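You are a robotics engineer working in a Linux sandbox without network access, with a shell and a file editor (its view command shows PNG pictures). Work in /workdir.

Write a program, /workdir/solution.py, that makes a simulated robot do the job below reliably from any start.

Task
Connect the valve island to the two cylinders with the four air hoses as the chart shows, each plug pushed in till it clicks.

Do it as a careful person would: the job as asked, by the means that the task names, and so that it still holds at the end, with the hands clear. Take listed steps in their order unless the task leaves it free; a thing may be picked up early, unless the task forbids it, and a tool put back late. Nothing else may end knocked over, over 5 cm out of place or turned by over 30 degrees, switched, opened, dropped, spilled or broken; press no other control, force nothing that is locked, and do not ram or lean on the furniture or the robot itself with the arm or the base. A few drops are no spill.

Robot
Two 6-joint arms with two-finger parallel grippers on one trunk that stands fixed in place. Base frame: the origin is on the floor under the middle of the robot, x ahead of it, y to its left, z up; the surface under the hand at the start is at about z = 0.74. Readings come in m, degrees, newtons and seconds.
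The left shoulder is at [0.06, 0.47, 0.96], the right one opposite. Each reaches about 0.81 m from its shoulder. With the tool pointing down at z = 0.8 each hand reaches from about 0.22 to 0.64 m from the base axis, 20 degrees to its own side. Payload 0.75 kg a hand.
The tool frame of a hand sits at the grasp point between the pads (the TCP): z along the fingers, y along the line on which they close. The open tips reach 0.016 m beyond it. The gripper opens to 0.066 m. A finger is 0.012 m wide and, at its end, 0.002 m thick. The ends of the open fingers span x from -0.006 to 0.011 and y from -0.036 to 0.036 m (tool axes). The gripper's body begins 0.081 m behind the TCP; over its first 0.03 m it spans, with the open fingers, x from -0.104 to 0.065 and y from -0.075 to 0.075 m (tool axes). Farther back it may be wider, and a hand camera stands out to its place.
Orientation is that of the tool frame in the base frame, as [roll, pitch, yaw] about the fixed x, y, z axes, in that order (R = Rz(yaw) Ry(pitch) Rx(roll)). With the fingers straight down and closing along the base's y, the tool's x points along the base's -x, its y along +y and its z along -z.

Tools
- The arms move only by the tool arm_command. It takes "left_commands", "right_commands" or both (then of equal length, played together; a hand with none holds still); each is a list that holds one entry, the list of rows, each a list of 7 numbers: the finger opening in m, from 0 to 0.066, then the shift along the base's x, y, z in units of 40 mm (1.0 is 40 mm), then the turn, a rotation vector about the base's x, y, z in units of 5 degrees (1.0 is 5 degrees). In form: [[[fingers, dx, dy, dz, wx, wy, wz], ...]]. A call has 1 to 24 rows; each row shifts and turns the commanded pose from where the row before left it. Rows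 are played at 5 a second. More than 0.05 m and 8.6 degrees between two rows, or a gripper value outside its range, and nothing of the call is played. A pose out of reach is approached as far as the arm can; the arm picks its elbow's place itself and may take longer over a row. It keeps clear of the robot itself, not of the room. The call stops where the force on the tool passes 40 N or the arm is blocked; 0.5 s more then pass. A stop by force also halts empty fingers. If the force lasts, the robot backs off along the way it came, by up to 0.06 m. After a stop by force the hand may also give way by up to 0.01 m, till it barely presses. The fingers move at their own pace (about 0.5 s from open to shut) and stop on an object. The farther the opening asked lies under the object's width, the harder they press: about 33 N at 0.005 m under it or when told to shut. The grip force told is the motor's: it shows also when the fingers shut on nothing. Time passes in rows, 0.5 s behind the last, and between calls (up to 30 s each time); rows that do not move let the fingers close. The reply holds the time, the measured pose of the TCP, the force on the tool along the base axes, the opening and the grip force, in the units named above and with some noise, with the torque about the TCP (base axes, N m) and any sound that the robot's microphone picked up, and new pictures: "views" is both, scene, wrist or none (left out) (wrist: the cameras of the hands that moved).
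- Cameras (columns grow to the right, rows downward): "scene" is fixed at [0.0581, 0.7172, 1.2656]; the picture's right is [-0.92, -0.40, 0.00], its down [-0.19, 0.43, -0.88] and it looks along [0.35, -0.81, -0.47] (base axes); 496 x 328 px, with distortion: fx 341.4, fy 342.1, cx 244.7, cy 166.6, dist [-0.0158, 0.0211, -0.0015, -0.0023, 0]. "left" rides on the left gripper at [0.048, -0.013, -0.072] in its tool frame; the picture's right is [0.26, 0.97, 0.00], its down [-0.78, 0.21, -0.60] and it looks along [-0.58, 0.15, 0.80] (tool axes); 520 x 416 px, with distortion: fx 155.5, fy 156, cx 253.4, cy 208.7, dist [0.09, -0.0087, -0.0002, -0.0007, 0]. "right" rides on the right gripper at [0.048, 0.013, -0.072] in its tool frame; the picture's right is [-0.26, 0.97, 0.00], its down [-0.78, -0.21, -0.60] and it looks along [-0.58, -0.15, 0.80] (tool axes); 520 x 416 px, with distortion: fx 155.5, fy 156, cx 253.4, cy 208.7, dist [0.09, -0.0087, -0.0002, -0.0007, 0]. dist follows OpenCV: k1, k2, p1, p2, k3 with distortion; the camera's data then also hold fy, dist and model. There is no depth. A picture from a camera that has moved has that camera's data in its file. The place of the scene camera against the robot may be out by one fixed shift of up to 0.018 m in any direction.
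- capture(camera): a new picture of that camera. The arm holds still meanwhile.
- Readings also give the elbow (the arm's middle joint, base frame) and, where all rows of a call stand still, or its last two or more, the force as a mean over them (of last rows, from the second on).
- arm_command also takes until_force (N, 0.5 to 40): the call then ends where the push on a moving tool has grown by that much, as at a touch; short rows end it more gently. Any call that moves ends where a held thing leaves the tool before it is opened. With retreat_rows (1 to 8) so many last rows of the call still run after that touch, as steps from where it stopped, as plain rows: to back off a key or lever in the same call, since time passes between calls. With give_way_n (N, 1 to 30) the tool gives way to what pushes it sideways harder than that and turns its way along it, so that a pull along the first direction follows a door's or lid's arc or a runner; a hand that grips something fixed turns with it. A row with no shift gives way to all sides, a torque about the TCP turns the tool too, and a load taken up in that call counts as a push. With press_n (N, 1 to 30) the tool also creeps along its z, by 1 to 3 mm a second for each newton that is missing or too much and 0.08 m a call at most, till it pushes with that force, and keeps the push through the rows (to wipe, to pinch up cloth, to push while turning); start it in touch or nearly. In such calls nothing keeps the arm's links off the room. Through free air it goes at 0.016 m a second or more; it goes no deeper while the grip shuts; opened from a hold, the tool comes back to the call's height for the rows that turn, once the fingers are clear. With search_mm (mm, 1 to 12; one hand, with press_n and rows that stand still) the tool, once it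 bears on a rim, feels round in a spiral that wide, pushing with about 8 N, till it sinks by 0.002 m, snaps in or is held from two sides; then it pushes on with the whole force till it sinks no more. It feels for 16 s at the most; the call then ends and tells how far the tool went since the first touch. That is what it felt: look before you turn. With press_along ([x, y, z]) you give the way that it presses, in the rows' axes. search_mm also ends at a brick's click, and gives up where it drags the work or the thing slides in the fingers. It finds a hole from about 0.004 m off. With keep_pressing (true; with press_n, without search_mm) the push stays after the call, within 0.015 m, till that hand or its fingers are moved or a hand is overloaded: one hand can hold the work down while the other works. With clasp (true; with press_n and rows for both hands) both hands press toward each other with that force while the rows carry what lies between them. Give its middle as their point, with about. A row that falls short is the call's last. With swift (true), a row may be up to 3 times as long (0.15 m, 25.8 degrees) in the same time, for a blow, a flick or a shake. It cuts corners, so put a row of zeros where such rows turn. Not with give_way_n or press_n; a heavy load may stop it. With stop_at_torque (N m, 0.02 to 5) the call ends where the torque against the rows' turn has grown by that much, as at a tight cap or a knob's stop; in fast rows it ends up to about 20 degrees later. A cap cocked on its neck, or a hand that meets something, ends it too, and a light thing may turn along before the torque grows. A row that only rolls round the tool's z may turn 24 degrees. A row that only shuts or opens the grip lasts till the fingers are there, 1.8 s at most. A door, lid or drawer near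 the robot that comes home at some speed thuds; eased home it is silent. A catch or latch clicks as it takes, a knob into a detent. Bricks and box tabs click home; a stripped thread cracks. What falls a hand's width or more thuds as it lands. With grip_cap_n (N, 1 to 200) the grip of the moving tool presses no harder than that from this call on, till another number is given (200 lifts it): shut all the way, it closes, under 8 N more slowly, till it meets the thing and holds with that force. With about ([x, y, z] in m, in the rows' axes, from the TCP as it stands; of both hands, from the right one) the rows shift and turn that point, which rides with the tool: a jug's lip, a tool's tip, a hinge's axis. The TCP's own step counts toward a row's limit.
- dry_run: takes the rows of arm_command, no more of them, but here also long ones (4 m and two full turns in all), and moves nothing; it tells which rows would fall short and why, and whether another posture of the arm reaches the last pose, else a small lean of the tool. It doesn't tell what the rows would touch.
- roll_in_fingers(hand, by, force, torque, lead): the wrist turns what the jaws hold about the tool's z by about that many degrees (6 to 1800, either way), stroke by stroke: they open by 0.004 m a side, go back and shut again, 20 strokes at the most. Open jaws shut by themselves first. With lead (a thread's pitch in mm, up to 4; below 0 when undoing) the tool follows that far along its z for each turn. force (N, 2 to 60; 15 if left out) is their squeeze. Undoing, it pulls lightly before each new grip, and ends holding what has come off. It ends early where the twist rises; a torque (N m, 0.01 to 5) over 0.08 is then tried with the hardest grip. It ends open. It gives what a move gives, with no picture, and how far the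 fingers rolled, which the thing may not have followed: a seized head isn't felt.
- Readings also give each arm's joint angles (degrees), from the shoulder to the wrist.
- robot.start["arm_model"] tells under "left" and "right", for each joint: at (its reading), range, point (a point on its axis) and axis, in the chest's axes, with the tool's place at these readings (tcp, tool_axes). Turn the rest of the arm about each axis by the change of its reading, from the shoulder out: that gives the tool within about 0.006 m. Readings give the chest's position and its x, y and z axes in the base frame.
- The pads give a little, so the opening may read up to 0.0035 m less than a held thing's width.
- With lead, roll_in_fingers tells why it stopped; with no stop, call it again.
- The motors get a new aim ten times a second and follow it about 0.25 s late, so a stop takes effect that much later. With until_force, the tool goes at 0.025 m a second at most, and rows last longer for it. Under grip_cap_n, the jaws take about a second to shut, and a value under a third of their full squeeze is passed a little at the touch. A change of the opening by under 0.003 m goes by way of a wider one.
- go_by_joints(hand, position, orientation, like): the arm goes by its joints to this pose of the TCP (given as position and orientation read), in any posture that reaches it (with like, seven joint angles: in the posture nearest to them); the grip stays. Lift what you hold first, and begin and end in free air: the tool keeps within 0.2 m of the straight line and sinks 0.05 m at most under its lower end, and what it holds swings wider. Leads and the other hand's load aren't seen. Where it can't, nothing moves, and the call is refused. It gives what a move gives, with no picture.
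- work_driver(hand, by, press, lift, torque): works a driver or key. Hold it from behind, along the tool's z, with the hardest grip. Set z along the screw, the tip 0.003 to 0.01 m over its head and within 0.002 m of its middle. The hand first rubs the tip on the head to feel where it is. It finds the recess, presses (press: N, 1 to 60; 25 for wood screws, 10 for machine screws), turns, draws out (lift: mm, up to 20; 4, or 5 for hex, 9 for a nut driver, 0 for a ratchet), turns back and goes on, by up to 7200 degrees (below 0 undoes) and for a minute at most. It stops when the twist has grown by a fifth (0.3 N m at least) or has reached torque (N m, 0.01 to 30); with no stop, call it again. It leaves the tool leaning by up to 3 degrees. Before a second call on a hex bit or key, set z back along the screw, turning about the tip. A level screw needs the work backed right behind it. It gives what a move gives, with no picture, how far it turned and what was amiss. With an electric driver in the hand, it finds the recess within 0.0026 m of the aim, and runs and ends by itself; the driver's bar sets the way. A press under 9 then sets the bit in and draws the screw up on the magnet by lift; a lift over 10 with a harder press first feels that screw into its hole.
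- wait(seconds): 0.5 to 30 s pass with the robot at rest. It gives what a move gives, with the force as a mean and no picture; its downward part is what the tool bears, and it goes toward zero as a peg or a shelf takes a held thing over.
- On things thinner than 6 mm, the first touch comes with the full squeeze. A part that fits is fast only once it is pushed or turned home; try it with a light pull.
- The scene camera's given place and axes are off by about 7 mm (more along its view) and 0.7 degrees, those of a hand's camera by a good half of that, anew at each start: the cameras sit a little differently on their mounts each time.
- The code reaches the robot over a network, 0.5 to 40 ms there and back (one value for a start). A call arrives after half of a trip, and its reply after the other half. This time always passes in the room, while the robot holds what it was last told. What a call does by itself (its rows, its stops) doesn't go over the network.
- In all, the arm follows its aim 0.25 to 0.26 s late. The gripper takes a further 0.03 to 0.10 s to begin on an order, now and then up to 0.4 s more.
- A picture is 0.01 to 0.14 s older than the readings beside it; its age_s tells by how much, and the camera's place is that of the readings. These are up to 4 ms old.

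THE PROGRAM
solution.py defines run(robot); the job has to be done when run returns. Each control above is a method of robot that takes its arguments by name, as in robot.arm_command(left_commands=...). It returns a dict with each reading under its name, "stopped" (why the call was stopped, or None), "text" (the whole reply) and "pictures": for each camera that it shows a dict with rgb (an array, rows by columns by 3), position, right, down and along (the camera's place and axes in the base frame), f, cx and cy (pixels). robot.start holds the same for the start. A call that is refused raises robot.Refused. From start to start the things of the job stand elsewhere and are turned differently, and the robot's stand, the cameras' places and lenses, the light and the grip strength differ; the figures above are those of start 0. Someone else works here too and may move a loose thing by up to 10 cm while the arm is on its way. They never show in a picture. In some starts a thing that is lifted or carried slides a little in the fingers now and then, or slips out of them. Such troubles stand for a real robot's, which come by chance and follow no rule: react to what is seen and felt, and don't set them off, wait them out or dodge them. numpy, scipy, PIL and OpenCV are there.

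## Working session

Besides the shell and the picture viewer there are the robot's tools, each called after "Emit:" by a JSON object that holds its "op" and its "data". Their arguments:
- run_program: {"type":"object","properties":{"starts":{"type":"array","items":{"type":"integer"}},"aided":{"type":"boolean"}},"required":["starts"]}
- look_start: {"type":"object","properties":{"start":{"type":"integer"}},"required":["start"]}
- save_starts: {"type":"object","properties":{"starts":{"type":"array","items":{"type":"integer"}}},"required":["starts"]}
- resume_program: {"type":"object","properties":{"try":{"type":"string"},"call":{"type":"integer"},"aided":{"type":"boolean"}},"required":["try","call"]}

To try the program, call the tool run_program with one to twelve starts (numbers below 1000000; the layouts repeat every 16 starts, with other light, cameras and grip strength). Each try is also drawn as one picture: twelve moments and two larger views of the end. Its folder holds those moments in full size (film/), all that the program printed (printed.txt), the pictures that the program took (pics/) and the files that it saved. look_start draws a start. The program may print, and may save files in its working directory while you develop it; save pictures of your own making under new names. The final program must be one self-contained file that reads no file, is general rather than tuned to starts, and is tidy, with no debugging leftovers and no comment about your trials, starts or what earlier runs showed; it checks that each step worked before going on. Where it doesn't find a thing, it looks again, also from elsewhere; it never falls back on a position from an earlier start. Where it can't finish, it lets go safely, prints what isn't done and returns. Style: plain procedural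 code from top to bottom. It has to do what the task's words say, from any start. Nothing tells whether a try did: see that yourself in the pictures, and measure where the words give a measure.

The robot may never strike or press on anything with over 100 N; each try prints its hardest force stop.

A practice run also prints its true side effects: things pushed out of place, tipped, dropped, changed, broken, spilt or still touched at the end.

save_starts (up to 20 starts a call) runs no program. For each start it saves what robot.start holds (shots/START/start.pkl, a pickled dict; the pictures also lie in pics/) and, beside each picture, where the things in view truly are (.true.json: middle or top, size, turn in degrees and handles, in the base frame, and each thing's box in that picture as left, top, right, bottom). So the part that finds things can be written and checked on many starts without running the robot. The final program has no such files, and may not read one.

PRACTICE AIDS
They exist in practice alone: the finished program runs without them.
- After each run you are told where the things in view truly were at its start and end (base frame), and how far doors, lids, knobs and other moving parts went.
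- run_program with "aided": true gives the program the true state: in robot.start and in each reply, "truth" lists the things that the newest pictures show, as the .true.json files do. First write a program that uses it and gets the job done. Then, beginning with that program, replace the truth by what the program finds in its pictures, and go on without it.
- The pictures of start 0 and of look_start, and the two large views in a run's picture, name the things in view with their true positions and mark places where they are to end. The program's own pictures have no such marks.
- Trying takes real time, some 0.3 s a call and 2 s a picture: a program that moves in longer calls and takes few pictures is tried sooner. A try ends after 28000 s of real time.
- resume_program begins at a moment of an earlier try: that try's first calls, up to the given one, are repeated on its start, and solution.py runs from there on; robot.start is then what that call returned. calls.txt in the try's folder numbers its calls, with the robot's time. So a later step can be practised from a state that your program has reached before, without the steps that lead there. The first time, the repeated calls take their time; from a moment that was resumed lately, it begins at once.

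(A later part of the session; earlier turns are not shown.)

View /workdir/v/a.png

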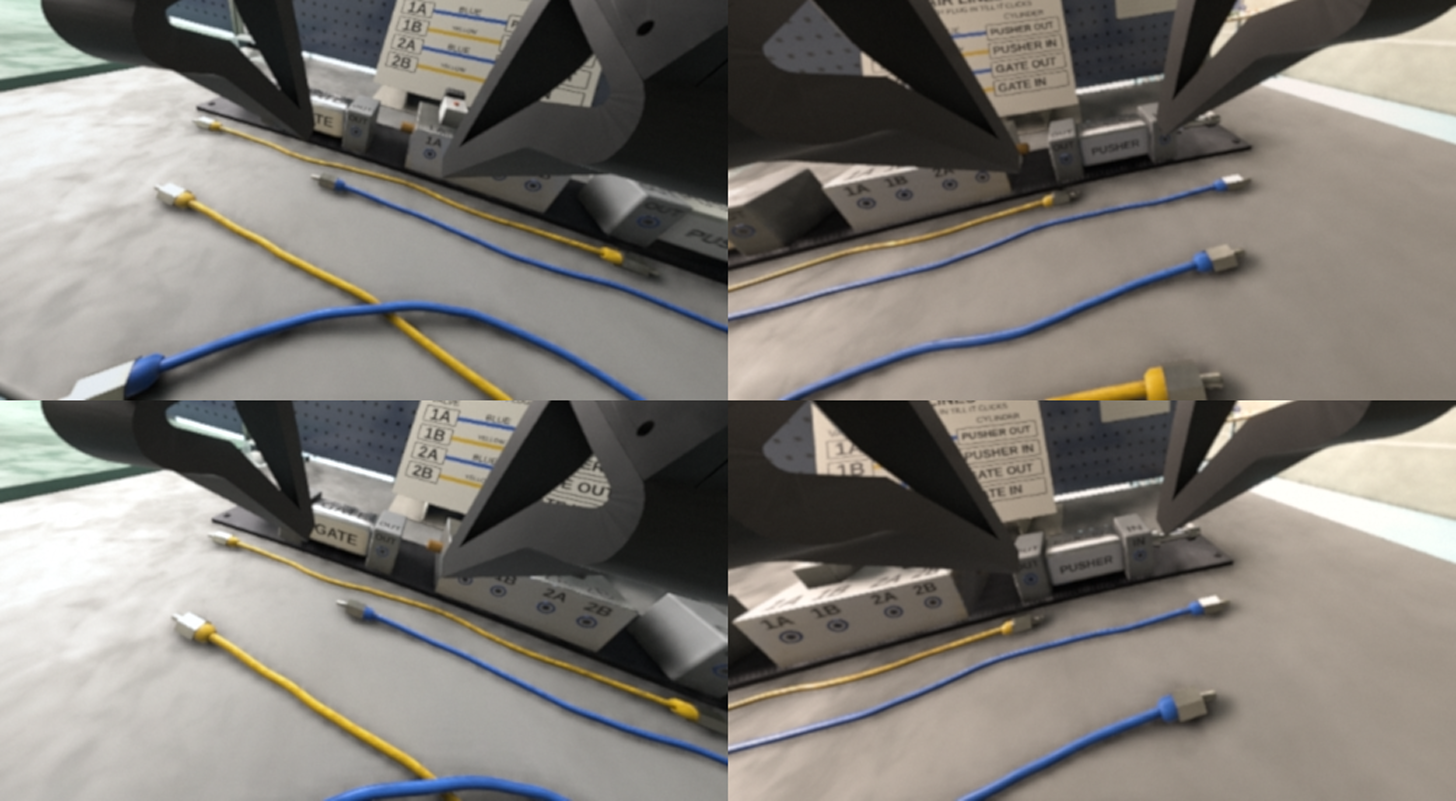

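```bash
cd /workdir; wc -l src/*; cat dev/build.sh; cat dev/ed.py; cat src/a_base.py src/b_pic.py
```

```text
   63 src/a_base.py
  156 src/b_pic.py
  178 src/c_see.py
  144 src/d_plug.py
  196 src/e_arm.py
  584 src/f_job.py
 1321 total
#!/bin/bash
# build.sh [final]
cd /workdir
if [ "$1" = final ]; then cat src/[a-z]_*.py | grep -v '#DBG$' > solution.py; else cat src/[a-z]_*.py dev/dbg.py > solution.py; fi
python -m py_compile solution.py && wc -l solution.py
def sub(path, old, new):
    s=open(path).read(); assert s.count(old)==1, (path, old[:60], s.count(old)); open(path,'w').write(s.replace(old,new))
def between(path, a, b, new):
    s=open(path).read(); i=s.index(a); j=s.index(b,i) if b else len(s); open(path,'w').write(s[:i]+new+s[j:])
A,B,C,D,E,F=['/workdir/src/'+n+'.py' for n in 'a_base b_pic c_see d_plug e_arm f_job'.split()]
"""Connects a valve island to two cylinders with four push-in air hoses.

Each hand works from its own camera: it finds the rig and the plugs, picks a plug off
the table, measures how the plug sits in the fingers, lines it up with its port and
pushes it in till it snaps.  Lengths are in metres, angles in radians unless named.
"""
import cv2
import numpy as np
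from scipy.ndimage import map_coordinates
from scipy.spatial.transform import Rotation

MM = 0.001
DEG = np.pi / 180
X, Y, Z = np.eye(3)
HANDS = ("left", "right")
SIDE = {"left": 1, "right": -1}
TABLE = 0.74

# The rig's own frame: x into the port faces, y to the left, z up from the table.
PORT_Y = {"GATE IN": 0.330, "GATE OUT": 0.180, "1A": 0.066, "1B": 0.026,
          "2A": -0.026, "2B": -0.066, "PUSHER OUT": -0.180, "PUSHER IN": -0.330}
PORT_Z = 0.048

# The chart, as colour, valve port and cylinder port.  The inner valve ports come first,
# since the fingers need room beside them.
CHART = [("yellow", "1B", "PUSHER IN"), ("blue", "2A", "GATE OUT"),
         ("yellow", "2B", "GATE IN"), ("blue", "1A", "PUSHER OUT")]
HOSE_LENGTH = 0.58      # between the middles of its plugs


def check(condition, trouble):
    """Ends the present attempt when a step has not worked."""
    if not condition:
        raise RuntimeError(trouble)


# ---------------------------------------------------------------- geometry

def turn(vector):
    return Rotation.from_rotvec(vector).as_matrix()


def turn_between(start, end):
    return Rotation.from_matrix(end @ start.T).as_rotvec()


def unit(v):
    return v / np.maximum(np.linalg.norm(v, axis=-1, keepdims=True), 1e-12)


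def wrap(angle):
    return (angle + np.pi) % (2 * np.pi) - np.pi


def attitude(yaw=0.0, tilt=0.0, roll=0.0):
    """Tool axes: fingers down, tipped forward by tilt, rolled about the forward line."""
    return turn(yaw * Z) @ turn(roll * X) @ turn(-tilt * Y) @ np.diag([-1.0, 1.0, -1.0])


def read_pose(reply, hand):
    axes = Rotation.from_euler("xyz", reply[hand + "_orientation"], degrees=True)
    return np.array(reply[hand + "_position"], float), axes.as_matrix()


# ---------------------------------------------------------------- pictures

def make_view(reply, hand):
    """A hand's picture with its grey and colour maps and the poses that belong to it."""
    picture = reply["pictures"][hand]
    tcp, tool = read_pose(reply, hand)
    u, _, vt = np.linalg.svd(np.array([picture[k] for k in ("right", "down", "along")]).T)
    rgb = np.asarray(picture["rgb"], np.float32)
    mat = rgb[:150].reshape(-1, 3)
    mat = mat[(mat.min(1) > 0.7 * mat.max(1)) & (mat.min(1) > 40) & (mat.max(1) < 250)]
    if len(mat) > 500:
        cast = np.median(mat / mat.mean(1, keepdims=True), axis=0)
        rgb = rgb / cast.astype(np.float32)
    red, green, blue = cv2.split(rgb)
    total = cv2.GaussianBlur(red + green + blue, (0, 0), 1.0) + 30
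    return {"hand": hand, "lens": picture, "tcp": tcp, "tool": tool,
            "opening": reply[hand + "_grip_width"],
            "eye": tool.T @ (np.array(picture["position"]) - tcp), "axes": tool.T @ u @ vt,
            "clear": np.pad(np.ones(np.subtract(red.shape, 8), np.uint8), 4),
            "grey": (red + green + blue) / 3, "hue": (blue - red) / 2,
            "blue": (blue - red) / total, "yellow": (0.5 * (red + green) - blue) / total}


def project(view, points):
    """Pixels of points given in the tool's frame."""
    lens = view["lens"]
    local = (points - view["eye"]) @ view["axes"]
    depth = np.maximum(local[..., 2], 1e-3)
    x, y = np.clip(local[..., 0] / depth, -2, 2), np.clip(local[..., 1] / depth, -2, 2)
    k1, k2, p1, p2, k3 = lens["dist"]
    r2 = x * x + y * y
    gain = 1 + r2 * (k1 + r2 * (k2 + r2 * k3))
    u = x * gain + 2 * p1 * x * y + p2 * (r2 + 2 * x * x)
    v = y * gain + p1 * (r2 + 2 * y * y) + 2 * p2 * x * y
    return np.stack([lens["f"] * u + lens["cx"], lens["fy"] * v + lens["cy"]], -1)


def sight_lines(view, pixels):
    """Directions of pixels in the tool's frame."""
    lens = view["lens"]
    matrix = np.array([[lens["f"], 0, lens["cx"]], [0, lens["fy"], lens["cy"]], [0, 0, 1.0]])
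    flat = cv2.undistortPointsIter(np.asarray(pixels, float).reshape(-1, 1, 2), matrix,
                                   np.array(lens["dist"], float), None, None, (3, 40, 1e-8))
    flat = flat.reshape(-1, 2)
    return unit(np.c_[flat, np.ones(len(flat))]) @ view["axes"].T


def sample(image, pixels):
    return map_coordinates(image, [pixels[..., 1], pixels[..., 0]], order=1, mode="nearest")


def in_sight(view, pixels):
    """Whether these pixels lie in the picture, with nothing known to be in front of them."""
    rows, columns = view["clear"].shape
    u, v = np.moveaxis(np.clip(np.rint(pixels), 0, [columns - 1, rows - 1]).astype(int), -1, 0)
    return view["clear"][v, u] > 0


# ---------------------------------------------------------------- fitting outlines

def segment(start, end, count, outward, kind):
    """Marks along an edge, as rows of point, tangent, outward direction and kind."""
    start, end = np.array(start, float), np.array(end, float)
    points = start + (np.arange(count)[:, None] + 0.5) / count * (end - start)
    return np.c_[points, np.tile(np.r_[unit(end - start), outward, kind], (count, 1))]


# Kinds of mark: darker inside, any step in grey, the end of a colour, a dark blue line.
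DARK, STEP, BLUE, YELLOW, RING = range(5)


def responses(view, marks, reach):
    """How well the picture shows each mark at half-pixel offsets along its normal."""
    points, kinds = marks[:, :3], marks[:, 9]
    pixels = project(view, points)
    tangent = unit(project(view, points + 1e-4 * marks[:, 3:6]) - pixels)
    normal = tangent[:, ::-1] * [1, -1]
    outward = project(view, points + 1e-4 * marks[:, 6:9]) - pixels
    normal *= np.where((normal * outward).sum(1) < 0, -1, 1)[:, None]
    offsets = np.arange(-reach - 2, reach + 2.01, 0.5)
    grid = (pixels[:, None, None] + offsets[:, None, None] * normal[:, None, None]
            + np.array([-1.0, 0, 1])[:, None] * tangent[:, None, None])
    score = np.zeros((len(marks), len(offsets) - 8))
    for kind in np.unique(kinds):
        mine = kinds == kind
        grey = sample(view["grey"], grid[mine]).mean(2)
        scale = 0.15 * grey.mean(1, keepdims=True) + 6
        step = (grey[:, 6:-2] - grey[:, 2:-6]) / scale
        if kind in (DARK, STEP):
            score[mine] = step if kind == DARK else np.abs(step)
            continue
        colour = sample(view["yellow" if kind == YELLOW else "blue"], grid[mine]).mean(2)
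        if kind == RING:
            darker = np.maximum(np.minimum(grey[:, :-8], grey[:, 8:]) - grey[:, 4:-4], 0) / scale
            score[mine] = (colour[:, 4:-4] - 0.5 * (colour[:, :-8] + colour[:, 8:])) / 0.05 * (1 + darker)
        else:
            hue = sample(view["hue"], grid[mine]).mean(2)
            score[mine] = (np.clip((colour[:, :-8] - colour[:, 8:]) / 0.10, 0, 1)
                           * 1.5 * np.hypot(step, (hue[:, 6:-2] - hue[:, 2:-6]) / scale))
    return pixels, normal, offsets[4:-4], score


def match(view, marks, reach):
    """The nearest clear edge of each mark: its pixel, its normal and how far to trust it."""
    pixels, normal, offsets, score = responses(view, marks, reach)
    inner = score[:, 1:-1]
    peaks = np.where((inner >= score[:, :-2]) & (inner >= score[:, 2:]), inner, 0)
    best = np.argmax(np.sqrt(np.maximum(peaks, 0)) / (1 + (offsets[1:-1] / reach) ** 2), axis=1)
    rows = np.arange(len(marks))
    low, top, high = (score[rows, best + k] for k in range(3))
    shift = offsets[best + 1] + 0.25 * np.clip((high - low) / np.maximum(2 * top - low - high, 1e-6), -1, 1)
    trust = np.clip((peaks[rows, best] - 0.25) / 0.75, 0, 1) * in_sight(view, pixels)
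    return pixels + shift[:, None] * normal, normal, trust


def fit_outline(view, outline, values, prior, spread, reaches):
    """Moves the values till outline(values), marks in the tool's frame, lies on the picture.

    Returns the values and, for each mark, how well the picture bears it out (0 to 1,
    or nan where it cannot be seen).
    """
    values = np.array(values, float)
    for reach in reaches:
        marks = outline(values)
        found, normal, trust = match(view, marks, reach)
        seen = in_sight(view, project(view, marks[:, :3]))

        def misses(trial):
            return ((project(view, outline(trial)[:, :3]) - found) * normal).sum(1)

        miss = misses(values)
        slopes = np.array([(misses(values + 1e-3 * d) - miss) / 1e-3 for d in np.diag(spread)]).T
        step = np.zeros(len(values))
        for scale in (0.5 * reach, 0.3 * reach, 0.2 * reach + 0.2, 0.2 * reach + 0.2):
            weight = trust / (1 + ((miss + slopes @ step) / scale) ** 2) ** 2 / (2 * scale ** 2)
            step = -np.linalg.solve(slopes.T @ (weight[:, None] * slopes) + np.eye(len(values)),
                                    slopes.T @ (weight * miss) + (values - prior) / spread)
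        values += step * spread
    support = trust * np.exp(-0.5 * (misses(values) / 0.8) ** 2)
    return values, np.where(seen, support, np.nan)


def contrast(view, marks, moved, gap):
    """Mean contrast across the marks for each set of their moved points."""
    _, normal, _, _ = responses(view, marks, 1)
    pixels = project(view, moved)
    inside = sample(view["grey"], pixels - gap * normal)
    outside = sample(view["grey"], pixels + gap * normal)
    return (np.clip((outside - inside) / (outside + inside + 10), -0.3, 0.3)
            * in_sight(view, pixels)).mean(-1)


def lattice(*axes):
    return np.stack(np.meshgrid(*axes, indexing="ij"), -1).reshape(-1, len(axes))
```

```bash
cd /workdir; sed -n 1,430p src/f_job.py
```

```text
# ---------------------------------------------------------------- finding the rig and the hoses

SURVEY_HEIGHT = 0.21
SURVEY_SPOTS = [(-0.17, 0.27), (-0.06, 0.28), (-0.09, 0.15), (-0.17, 0.15), (-0.08, 0.42), (-0.17, 0.42)]


def find_rig(cell):
    """Sets each arm's frame to the rig's, and finds where the cameras sit on the hands."""
    arms = [cell[hand] for hand in HANDS]
    views = {arm["hand"]: [picture(arm)] for arm in arms}
    marks, found = np.vstack([rig_marks(PORT_Y), TOP_MARKS]), {}
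    for x, y, tilt in ((-0.17, 0.17, 30), (-0.20, 0.13, 25), (-0.15, 0.22, 30), (-0.22, 0.20, 35)):
        move([(arm, (np.array([x, arm["side"] * y, 0.19]), attitude(0, tilt * DEG))) for arm in arms], look=True)
        for arm in arms:
            views[arm["hand"]].append(picture(arm))
            arm["eye"], fingers = locate_camera(views[arm["hand"]])
            pose, support = search_rig(look(arm), marks, pose_now(arm), 0.16)
            edge, rings = share(support[:len(EDGE_MARKS)]), np.nansum(support[marks[:, 9] == RING]) / 16
            say(arm["hand"], "eye", arm["eye"] / MM, fingers, "rig", pose[0] / MM, edge, rings)  #DBG
            if fingers > 0.75 and edge > 0.9 and rings > 1.0:
                found[arm["hand"]] = pose, read_pose(cell["reply"], arm["hand"])
        if len(found) == 2:
            seen, read = (found["left"][k][0] - found["right"][k][0] for k in (0, 1))
            if abs(np.linalg.norm(seen) - np.linalg.norm(read)) < 0.025:
                cell["heading"] = turn(wrap(np.arctan2(seen[1], seen[0]) - np.arctan2(read[1], read[0])) * Z)
                for arm in arms:
                    pose, reading = found[arm["hand"]]
                    arm["table fit"] = pose[0] - cell["heading"] @ reading[0], pose[1] @ reading[1].T
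                return
    check(False, "the valve island was not found")


def spot(x, y):
    return {"at": np.array([x, y, HEX_FLAT]), "dip": 0.0}


def apart(one, other):
    return np.linalg.norm((one["at"] - other["at"])[:2])


def coloured_ground(view, pose):
    """Points of the table, in the rig's frame, that a hose covers in this picture."""
    rows, columns = np.nonzero((view["blue"] > 0.14) | (view["yellow"] > 0.14))
    if not len(rows):
        return np.zeros((0, 3))
    lines = sight_lines(view, np.c_[columns, rows]) @ pose[1].T
    lines = lines[lines[:, 2] < -0.45]
    eye = pose[0] + pose[1] @ view["eye"]
    points = eye + lines * (0.004 - eye[2]) / lines[:, 2:]
    return points[points[:, 0] < PLATE_FRONT]


def surroundings(end, ends, hoses):
    """Points of the plugs and hoses around a plug, without its own."""
    body = lattice(np.arange(-0.014, 0.011, 0.004), [-HEX_CORNER, 0, HEX_CORNER], [HEX_FLAT])
    points = np.vstack([hoses] + [e["at"] + body @ turn(e["yaw"] * Z).T for e in ends if e is not end])
    return points[np.abs((points - end["at"]) @ turn(end["yaw"] * Z)[:, 1]) > 0.0085]


def room(end):
    """The free width beside a plug's axis where the fingers go, to its left and to its right."""
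    along, across, _ = ((end["around"] - end["at"]) @ turn(end["yaw"] * Z)).T
    across = across[(along < 0.005) & (along > -0.004 - end["around"][:, 2])]
    return np.array([min([0.03, *(k * across)[k * across > 0]]) for k in (1, -1)])


def roomy(end):
    return room(end).min() > 0.012


def clear_berth(arm, end):
    """A free spot near a plug to lay it down on, as its x and its distance to the arm's side."""
    aside = max(arm["side"] * end["at"][1], 0.15)
    taken = end["around"][np.abs(arm["side"] * end["around"][:, 1] - aside) < 0.025, 0]
    return max(np.arange(-0.15, -0.055, 0.01),
               key=lambda x: min([0.03, *np.abs(taken - x)]) - 0.05 * abs(x - end["at"][0])), aside


def before_port(port, distance, height=PORT_Z):
    return np.array([-distance, PORT_Y[port], height])


def plugged_in(end, eye, ports):
    """Whether what looks like a plug on the table is one that sits in a port."""
    line = unit(end["at"] - eye)
    return abs(end["yaw"]) < 50 * DEG and any(
        np.linalg.norm(np.cross(line, before_port(port, HEX_FRONT) - eye)) < 0.025 for port in ports)


def loose_ends(arm, span):
    """The plugs that lie on the table in the arm's picture."""
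    view, (place, axes) = look(arm), pose_now(arm)
    ends = [end for each in COLOUR_KIND for end in find_ends(view, place, axes, each, span)]
    mark(arm, "ends", view, {"marks": np.vstack([np.zeros((0, 10))] + [e["marks"] for e in ends]), "support": np.concatenate([[]] + [e["support"] for e in ends])})  #DBG
    say("     ", arm["hand"], "sees", *ends_text(ends))  #DBG
    ends = [e for e in ends if e["quality"] > (1.7 if e["metal"] > 0.2 else 1.95)
            and e["at"][0] + max(TIP * np.cos(e["yaw"]), 0) < 0
            and not plugged_in(e, place + axes @ view["eye"], arm["cell"]["filled"])]
    hoses = coloured_ground(view, (place, axes))
    for end in ends:
        end["around"] = surroundings(end, ends, hoses)
    return ends


def over_table(arm, x, aside):
    """A pose for looking down on the arm's own side, with the picture square to the rig."""
    return np.array([x, arm["side"] * aside, SURVEY_HEIGHT]), attitude(-arm["side"] * 15 * DEG)


def look_down(arm, x, aside):
    """The plugs on the arm's own side, as seen from over this spot."""
    arm["shift"], arm["lean"] = arm["table fit"]
    arm["grip"] = WIDE
    move([(arm, over_table(arm, x, aside))], look=True)
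    return [e for e in loose_ends(arm, 0.3) if arm["side"] * (e["at"][1] + 0.12 * np.sin(e["yaw"])) > 0]


def survey(arm, wanted, count=1, likely=()):
    """Looks down from spot after spot till so many wanted plugs have shown clearly."""
    ends = []
    for x, aside in np.roll([*likely, *SURVEY_SPOTS], -arm["cell"]["setbacks"], axis=0):
        ends = distinct(ends + [e for e in look_down(arm, x, aside) if wanted(e)], 0.015)
        if sum(e["quality"] > 2.1 for e in ends) >= count:
            return [e for e in ends if e["quality"] > 2.1]
    return ends[:count]


# ---------------------------------------------------------------- picking a plug up and laying it down

TILT = 15 * DEG         # of the fingers against a held plug, which keeps them off the port's face
CARRY_HEIGHT = 0.075
EDGE_ZONE = 0.245       # ahead of the robot's middle; the table's edge is close behind
LANES = (-0.175, -0.135)  # where plugs are laid down, well away from the table's edge and the rig


def raised(pose, height):
    """A pose higher up, from which what was between the fingers still shows between them."""
    across = pose[1][:, 1]
    return pose[0] + height * (Z - across[2] * across) / (1 - across[2] ** 2), pose[1]


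def grasp_pose(arm, end, lean, opening=0.03, offset=(0, 0, 0)):
    """The pose with the finger ends on the table beside a plug, and the wrist leaning back by lean."""
    tilt = TILT - end["dip"] * (abs(end["yaw"]) > 70 * DEG)
    for yaw in end["yaw"] - arm["side"] * np.arange(0, 60, 3) * DEG:
        axes = attitude(yaw, tilt + lean * max(np.cos(yaw), 0), -lean * np.sin(yaw))
        corners = lattice([-0.005, 0.005], [-opening / 2 - 0.001, opening / 2 + 0.001], [0]) @ axes.T
        depth = (HEX_FLAT + corners[:, 2].min()) / -axes[2, 2]
        place = end["at"] + turn(end["yaw"] * Z) @ offset + axes @ [-FINGER_X, 0, depth - FINGER_END]
        if abs(joints_for(arm, (place, axes))[5]) < 163 * DEG:
            break
    return place, axes


def choose_lean(arm, end):
    """The least lean that keeps the hand clear of the rig or, near the robot, within the arm's reach."""
    from_rig = 23 * DEG - np.arctan((-end["at"][0] - 0.022) / 0.08)
    if from_rig > 0:
        return min(from_rig, 30 * DEG)
    for spare, most in ((0.012, 24), (0.004, 32)):
        for lean in -np.arange(0, most + 1, 4) * DEG:
            place, axes = grasp_pose(arm, end, lean)
            if in_reach(arm, (place - [spare, 0, 0.01], axes)):
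                return lean
    return lean


def sight_end(arm, end, span, within):
    """The same plug in a new picture."""
    ends = [e for e in loose_ends(arm, span) if e["colour"] == end["colour"] and apart(e, end) < within]
    check(ends, "a plug was no longer where it had been seen")
    return min(ends, key=lambda e: apart(e, end))


def lower(arm, pose):
    """Creeps down toward the pose till the fingers are felt to stand on the table."""
    move([(arm, raised(pose, 0.017))], 0.02)
    stalls = 0
    for _ in range(12):
        left = pose[0] - pose_now(arm)[0]
        step = np.clip(-0.3 * left[2], 0.003, 0.005)
        done = creep(arm, np.r_[left[:2], -step], Z)
        stalls = stalls + 1 if (pose[0] - pose_now(arm)[0] - left)[2] < 0.45 * step else 0
        load = arm["cell"]["reply"][arm["hand"] + "_contact_force"][2]
        say("    lower", (pose_now(arm)[0] - pose[0]) / MM, force_text(arm))  #DBG
        near = left[2] > -0.011
        if not done or left[2] > 0.008 or stalls > 2 - near or stalls and load > (12 if near else 18):
            break
    ease(arm)


def hover(arm, end):
    """Brings the hand over a plug, with the camera over the hose, and follows the plug if it was moved."""
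    arm["grip"] = 0.045
    for _ in range(3):
        expected = end
        move([(arm, raised(grasp_pose(arm, end, choose_lean(arm, end)), 0.09))], look=True)
        end = sight_end(arm, end, 0.18, 0.13)
        if apart(end, expected) < 0.02:
            break
    arm["berth"] = clear_berth(arm, end)
    say(arm["hand"], "take", end["colour"], end["at"] / MM, end["yaw"] / DEG, "lean", choose_lean(arm, end) / DEG, "room", room(end) / MM, "berth", *arm["berth"])  #DBG
    return end


def grasp(arm, end, opening, offset):
    """Closes the fingers on a plug, at an offset from its middle, and lifts it."""
    lean, arm["grip"] = choose_lean(arm, end), 0.028
    move([(arm, raised(grasp_pose(arm, end, lean, opening), 0.03))], 0.02, look=True)
    end = sight_end(arm, end, 0.07, 0.015)
    pose, arm["grip"] = grasp_pose(arm, end, lean, opening, offset), opening
    lower(arm, pose)
    say("  down", (pose_now(arm)[0] - pose[0]) / MM, force_text(arm), "seen z %.1f" % (end["at"][2] / MM), "dip %.0f" % (end["dip"] / DEG))  #DBG
    set_grip(arm, 0.0)
    place, axes = pose_now(arm)
    middle = axes.T @ (end["at"] - np.r_[place[:2], pose[0][2] + 0.0005]) * [1, 0, 1]
    heading = unit(axes.T @ turn(end["yaw"] * Z) @ turn(end["dip"] * Y) @ X * [1, 0, 1])
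    arm["plug"] = {"colour": end["colour"], "pose": (middle, upright(heading))}
    arm["thinnest"] = 0.002 if offset[0] > HEX_FRONT else 0.010
    say("  grasped", middle / MM, "off", (place - pose[0]) / MM, grip_width(arm))  #DBG
    check(holding(arm), "the fingers missed the plug")
    move([(arm, raised(pose, 0.03))], 0.012)


def take(arm, end):
    """Picks a plug up by its hexagon.  One that is hemmed in is first drawn clear by its nipple."""
    end = hover(arm, end)
    if not roomy(end):
        grasp(arm, end, 0.012, [0.023, 0, 0])
        put_down(arm)
        x, aside = arm["berth"]
        end = hover(arm, dict(spot(x, arm["side"] * aside), colour=end["colour"], yaw=arm["side"] * 90 * DEG))
    inner = np.clip(room(end) - 0.003, 0.011, 0.014)
    grasp(arm, end, float(inner.sum()), [-0.004, (inner[0] - inner[1]) / 2, 0])


def upright(heading):
    """The frame of a plug between the fingers that points this way."""
    return np.c_[heading, Y, np.cross(heading, Y)]


def plug_pose(arm, tip, yaw=0.0, roll=0.0, dip=0.0):
    """The tool's pose that puts the held plug's tip at this point, with the nose down by dip."""
    middle, frame = arm["plug"]["pose"]
    axes = attitude(yaw, TILT, roll)
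    for _ in range(3):
        axes = turn(np.cross(axes @ frame[:, 0], turn(yaw * Z) @ turn(dip * Y) @ X)) @ axes
    return tip - axes @ (middle + TIP * frame[:, 0]), axes


def over_berth(arm, height):
    """The pose with the held plug so high over the place where it is to lie, pointing outward."""
    x, aside = arm["berth"]
    return plug_pose(arm, np.array([x, arm["side"] * (aside + TIP), HEX_CORNER + height]), arm["side"] * 90 * DEG)


def draw_back(arm):
    """Lifts the tool over the plugs and ports around it, and away from the rig."""
    place, axes = pose_now(arm)
    move([(arm, (np.array([min(place[0], -0.07), place[1], max(place[2], CARRY_HEIGHT)]), axes))], 0.02)


def let_go(arm):
    """Opens a little and draws the fingers off upward and back."""
    arm["plug"] = None
    set_grip(arm, max(0.026, min(arm["grip"], grip_width(arm))))
    place, axes = pose_now(arm)
    if place[2] < 0.1:
        move([(arm, (place - 0.03 * axes[:, 2], axes))], 0.01, push=0)
        move([(arm, (np.array([np.clip(place[0], -0.17, -0.08), place[1], 0.14]), axes))], push=0)


def put_down(arm):
    while arm["berth"][1] < 0.25 and not in_reach(arm, over_berth(arm, -0.015)):
        arm["berth"] = np.add(arm["berth"], [0, 0.02])
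    move([(arm, over_berth(arm, 0.03))], 0.015)
    lower(arm, over_berth(arm, 0))
    let_go(arm)


def bring_forward(arm):
    """Lays plugs that lie near the table's edge farther in, before a hose can drag them over it."""
    cell = arm["cell"]
    drawn = any(PORT_Y[valve] * arm["side"] < 0 and valve in cell["filled"] for _, valve, _ in CHART)
    for end in look_down(arm, -0.15, 0.33):
        if end["quality"] > 1.8 and (cell["heading"].T @ (end["at"] - arm["table fit"][0]))[0] < EDGE_ZONE:
            take(arm, end)
            if drawn and arm["berth"][1] > 0.28:
                arm["berth"] = LANES[0], 0.42
            put_down(arm)


def draw_out(holder, seeker, colour):
    """Draws a hose aside by one end and lays that down; returns its other end, now near the middle.

    Of the two hoses of a colour the rear one is taken first.  When the other's turn comes,
    the first one's loose end lies more than a hose's length from the end in the hand.
    """
    filled, side = holder["cell"]["filled"], holder["side"]
    twins = sum(each == colour and valve not in filled for each, valve, _ in CHART)
    lane = LANES[sum(valve in filled and PORT_Y[valve] * side < 0 for _, valve, _ in CHART)]
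    ends = survey(holder, lambda e: e["colour"] == colour, twins, [(-0.06, 0.28)] * (twins == 1))
    check(ends, "no " + colour + " plug was found")
    far = max(ends, key=lambda e: (abs(e["at"][0] - lane) < 0.025 and side * e["at"][1] > 0.38,
                                   roomy(e), -e["at"][0]))
    # Only the last hose may keep more slack.  A hose is drawn on while its other end is hidden.
    least = np.clip(side * far["at"][1], 0.32 if len(filled) == len(CHART) - 1 else 0.41, 0.46)
    for aside in np.arange(least, 0.495, 0.03):
        if aside > least or apart(far, spot(lane, side * aside)) > 0.04:
            if not holder["plug"]:
                take(holder, far)
            holder["berth"], far = (lane, aside), spot(lane, side * aside)
            move([(holder, over_berth(holder, 0.03))], 0.015)
        ends = survey(seeker, lambda e: e["colour"] == colour and apart(e, far) < HOSE_LENGTH + 0.04,
                      1, [(lane + 0.035, HOSE_LENGTH - aside)])
        ends.sort(key=lambda e: abs(apart(e, far) - HOSE_LENGTH))
        say("  drawn", aside, *ends_text(ends), [room(e) / MM for e in ends])  #DBG
        if ends:
            break
    if holder["plug"]:
        put_down(holder)
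    check(ends, "the other end of a " + colour + " hose was not found")
    return ends[0]


# ---------------------------------------------------------------- plugging in

# Forces to push with, each with how far the plug may run on under it.
PUSHES = [(5, 0.002), (8, 0.002), (12, 0.002), (15, 0.003), (18, 0.004), (20, 0.005), (22, 0.006),
          (24, 0.008), (24, 0.010)]
CATCH_DEPTH = 0.0085    # where the nipple meets the catch in its port


def tip_now(arm):
    (place, axes), (middle, frame) = pose_now(arm), arm["plug"]["pose"]
    return place + axes @ (middle + TIP * frame[:, 0])


def facing(arm, tip, dip=0.0):
    """The pose with the held plug's tip at this point and facing the rig."""
    return plug_pose(arm, tip, 0, arm["roll"], dip)


def measure_plug(arm):
    """Finds how the plug sits in the fingers, and checks that it can be pushed home like that."""
    view, colour, (middle, frame) = picture(arm), arm["plug"]["colour"], arm["plug"]["pose"]
    view["eye"] = arm["eye"]
    middle, level = middle * [1, 0, 1], upright(unit(frame[:, 0] * [1, 0, 1]))
    sight = unit((middle - view["eye"]) * [1, 0, 1])
    fits = []
    for away, along, pitch, roll in lattice([0, -0.002, -0.005, 0.003, 0.006], [0, -0.004, 0.004],
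                                            np.array([0, -7, 7, -14, 14]) * DEG, [0, 30 * DEG]):
        guess = middle + away * sight + along * level[:, 0], level @ turn(pitch * Y) @ turn(roll * X)
        fit = fit_plug(view, colour, guess, guess, [0.004, 0.0003, 0.001, 0.1, 0.12, 0.015], (4, 3, 2, 1.5, 1.5))
        change = abs((fit["pose"][0] - middle) @ level[:, 2]) / MM + abs(fit["pose"][1][:, 0] @ level[:, 2]) / DEG
        fits.append((fit["boot"] + fit["metal"] + 0.1 * fit["tip"] - 0.01 * change, fit))
    arm["plug"] = plug = max(fits, key=lambda f: f[0])[1]
    middle, frame = plug["pose"]
    mark(arm, "held", view, plug)  #DBG
    say(arm["hand"], "held", held_text(arm), "reach", free_depth(arm) / MM)  #DBG
    check(plug["boot"] > 0.45 and plug["metal"] > 0.35 and np.arcsin(frame[2, 0]) < 30 * DEG
          and free_depth(arm) > CATCH_DEPTH + 0.0005 and middle[0] > -0.008
          and middle[2] < 0.0145 + 0.001 * arm["cell"]["setbacks"],
          "the plug sat badly in the fingers")


def free_depth(arm):
    """How deep the held plug can go before the fingers meet the port's ring."""
    middle, frame = arm["plug"]["pose"]
    return TIP + RING_X - ((FINGER_FRONT - middle) @ frame[:, 0]).max()


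def sight_rig(arm, port, asides, rises=(0,)):
    """Corrects the arm's pose from its picture of the rig; tells whether the port showed in it.

    Asides and rises are errors of the pose to start from, sideways and up the picture.
    """
    view, (place, axes) = look(arm), pose_now(arm)
    ring = np.tile(ring_marks(port, 16), (2, 1))
    marks = np.vstack([rig_marks([name for name in PORT_Y if name not in arm["cell"]["filled"]]), ring])
    guesses = [(place + aside * Y + rise * unit(X + Z), axes) for aside, rise in lattice(asides, rises)]
    if arm["plug"]:
        middle, frame = arm["plug"]["pose"]
        hide(view, np.array([middle + (x * X + radius * HEXAGON) @ frame.T for x, radius in
                             ((-TIP, HEX_FLAT), (HEX_FRONT, HEX_CORNER), (HEX_FRONT, 0.003), (TIP, 0.002))]))
        pose, support = best_in_rig(view, marks, guesses, [0.004, 0.015])
    else:
        pose, _ = best_in_rig(view, np.vstack([marks, TOP_MARKS]), guesses, [0.01, 0.04])
        pose, support = best_in_rig(view, marks, look_alikes(pose, port_centre(port)), [0.01, 0.04])
    shown = share(support[:len(EDGE_MARKS)]) > 0.5 and share(support[-len(ring):]) > 0.5
    say("  rig", (pose[0] - place) / MM, turn_between(axes, pose[1]) / DEG, "edge", share(support[:len(EDGE_MARKS)]), "ring", share(support[-32:]), "all", int(np.nansum(support)))  #DBG
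    mark(arm, "rig", view, {"marks": seen_from(marks, *pose), "support": support, "fit": pose, "port": port, "filled": list(arm["cell"]["filled"]), "guesses": None if len(rises) > 1 else asides})  #DBG
    if shown:
        set_pose_now(arm, pose)
    return shown


def sight_port(arm, port):
    """Finds, with the hand still empty, how the arm's readings err in front of a port.

    Where the port lies far across, the hand leans toward its own shoulder.
    """
    for roll in np.arange(0, 36, 5) * DEG:
        arm["roll"] = -arm["side"] * roll
        axes = attitude(0, TILT, arm["roll"])
        if joints_for(arm, (before_port(port, 0.012) - 0.006 * axes[:, 2], axes))[2] > 50 * DEG:
            break
    arm["grip"], errors = WIDE, np.arange(-24, 25, 4) * MM
    for distance, aside in ((0.06, 0), (0.08, 0.02), (0.06, -0.02)):
        move([(arm, (before_port(port, distance, 0.11) + aside * Y, axes))], look=True)
        if sight_rig(arm, port, errors, errors):
            arm["port fit"] = arm["shift"], arm["lean"]
            arm["shift"], arm["lean"] = arm["table fit"]
            return
    check(False, "the port " + port + " was not found")


def creep_to(arm, tip, look=False):
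    creep(arm, tip - tip_now(arm), X, look)
    say("    creep", (tip_now(arm) - tip) / MM)  #DBG


def line_up(arm, port, mouth):
    """Brings the plug's tip to the port's mouth, looking again as it comes closer."""
    for aside in arm["side"] * np.array([-3, -10, 5]) * MM:
        move([(arm, facing(arm, mouth + [-0.024, aside, 0.002]))], 0.02, look=True)
        if not sight_rig(arm, port, [0, -0.005, 0.005, -0.01, 0.01]):
            continue
```

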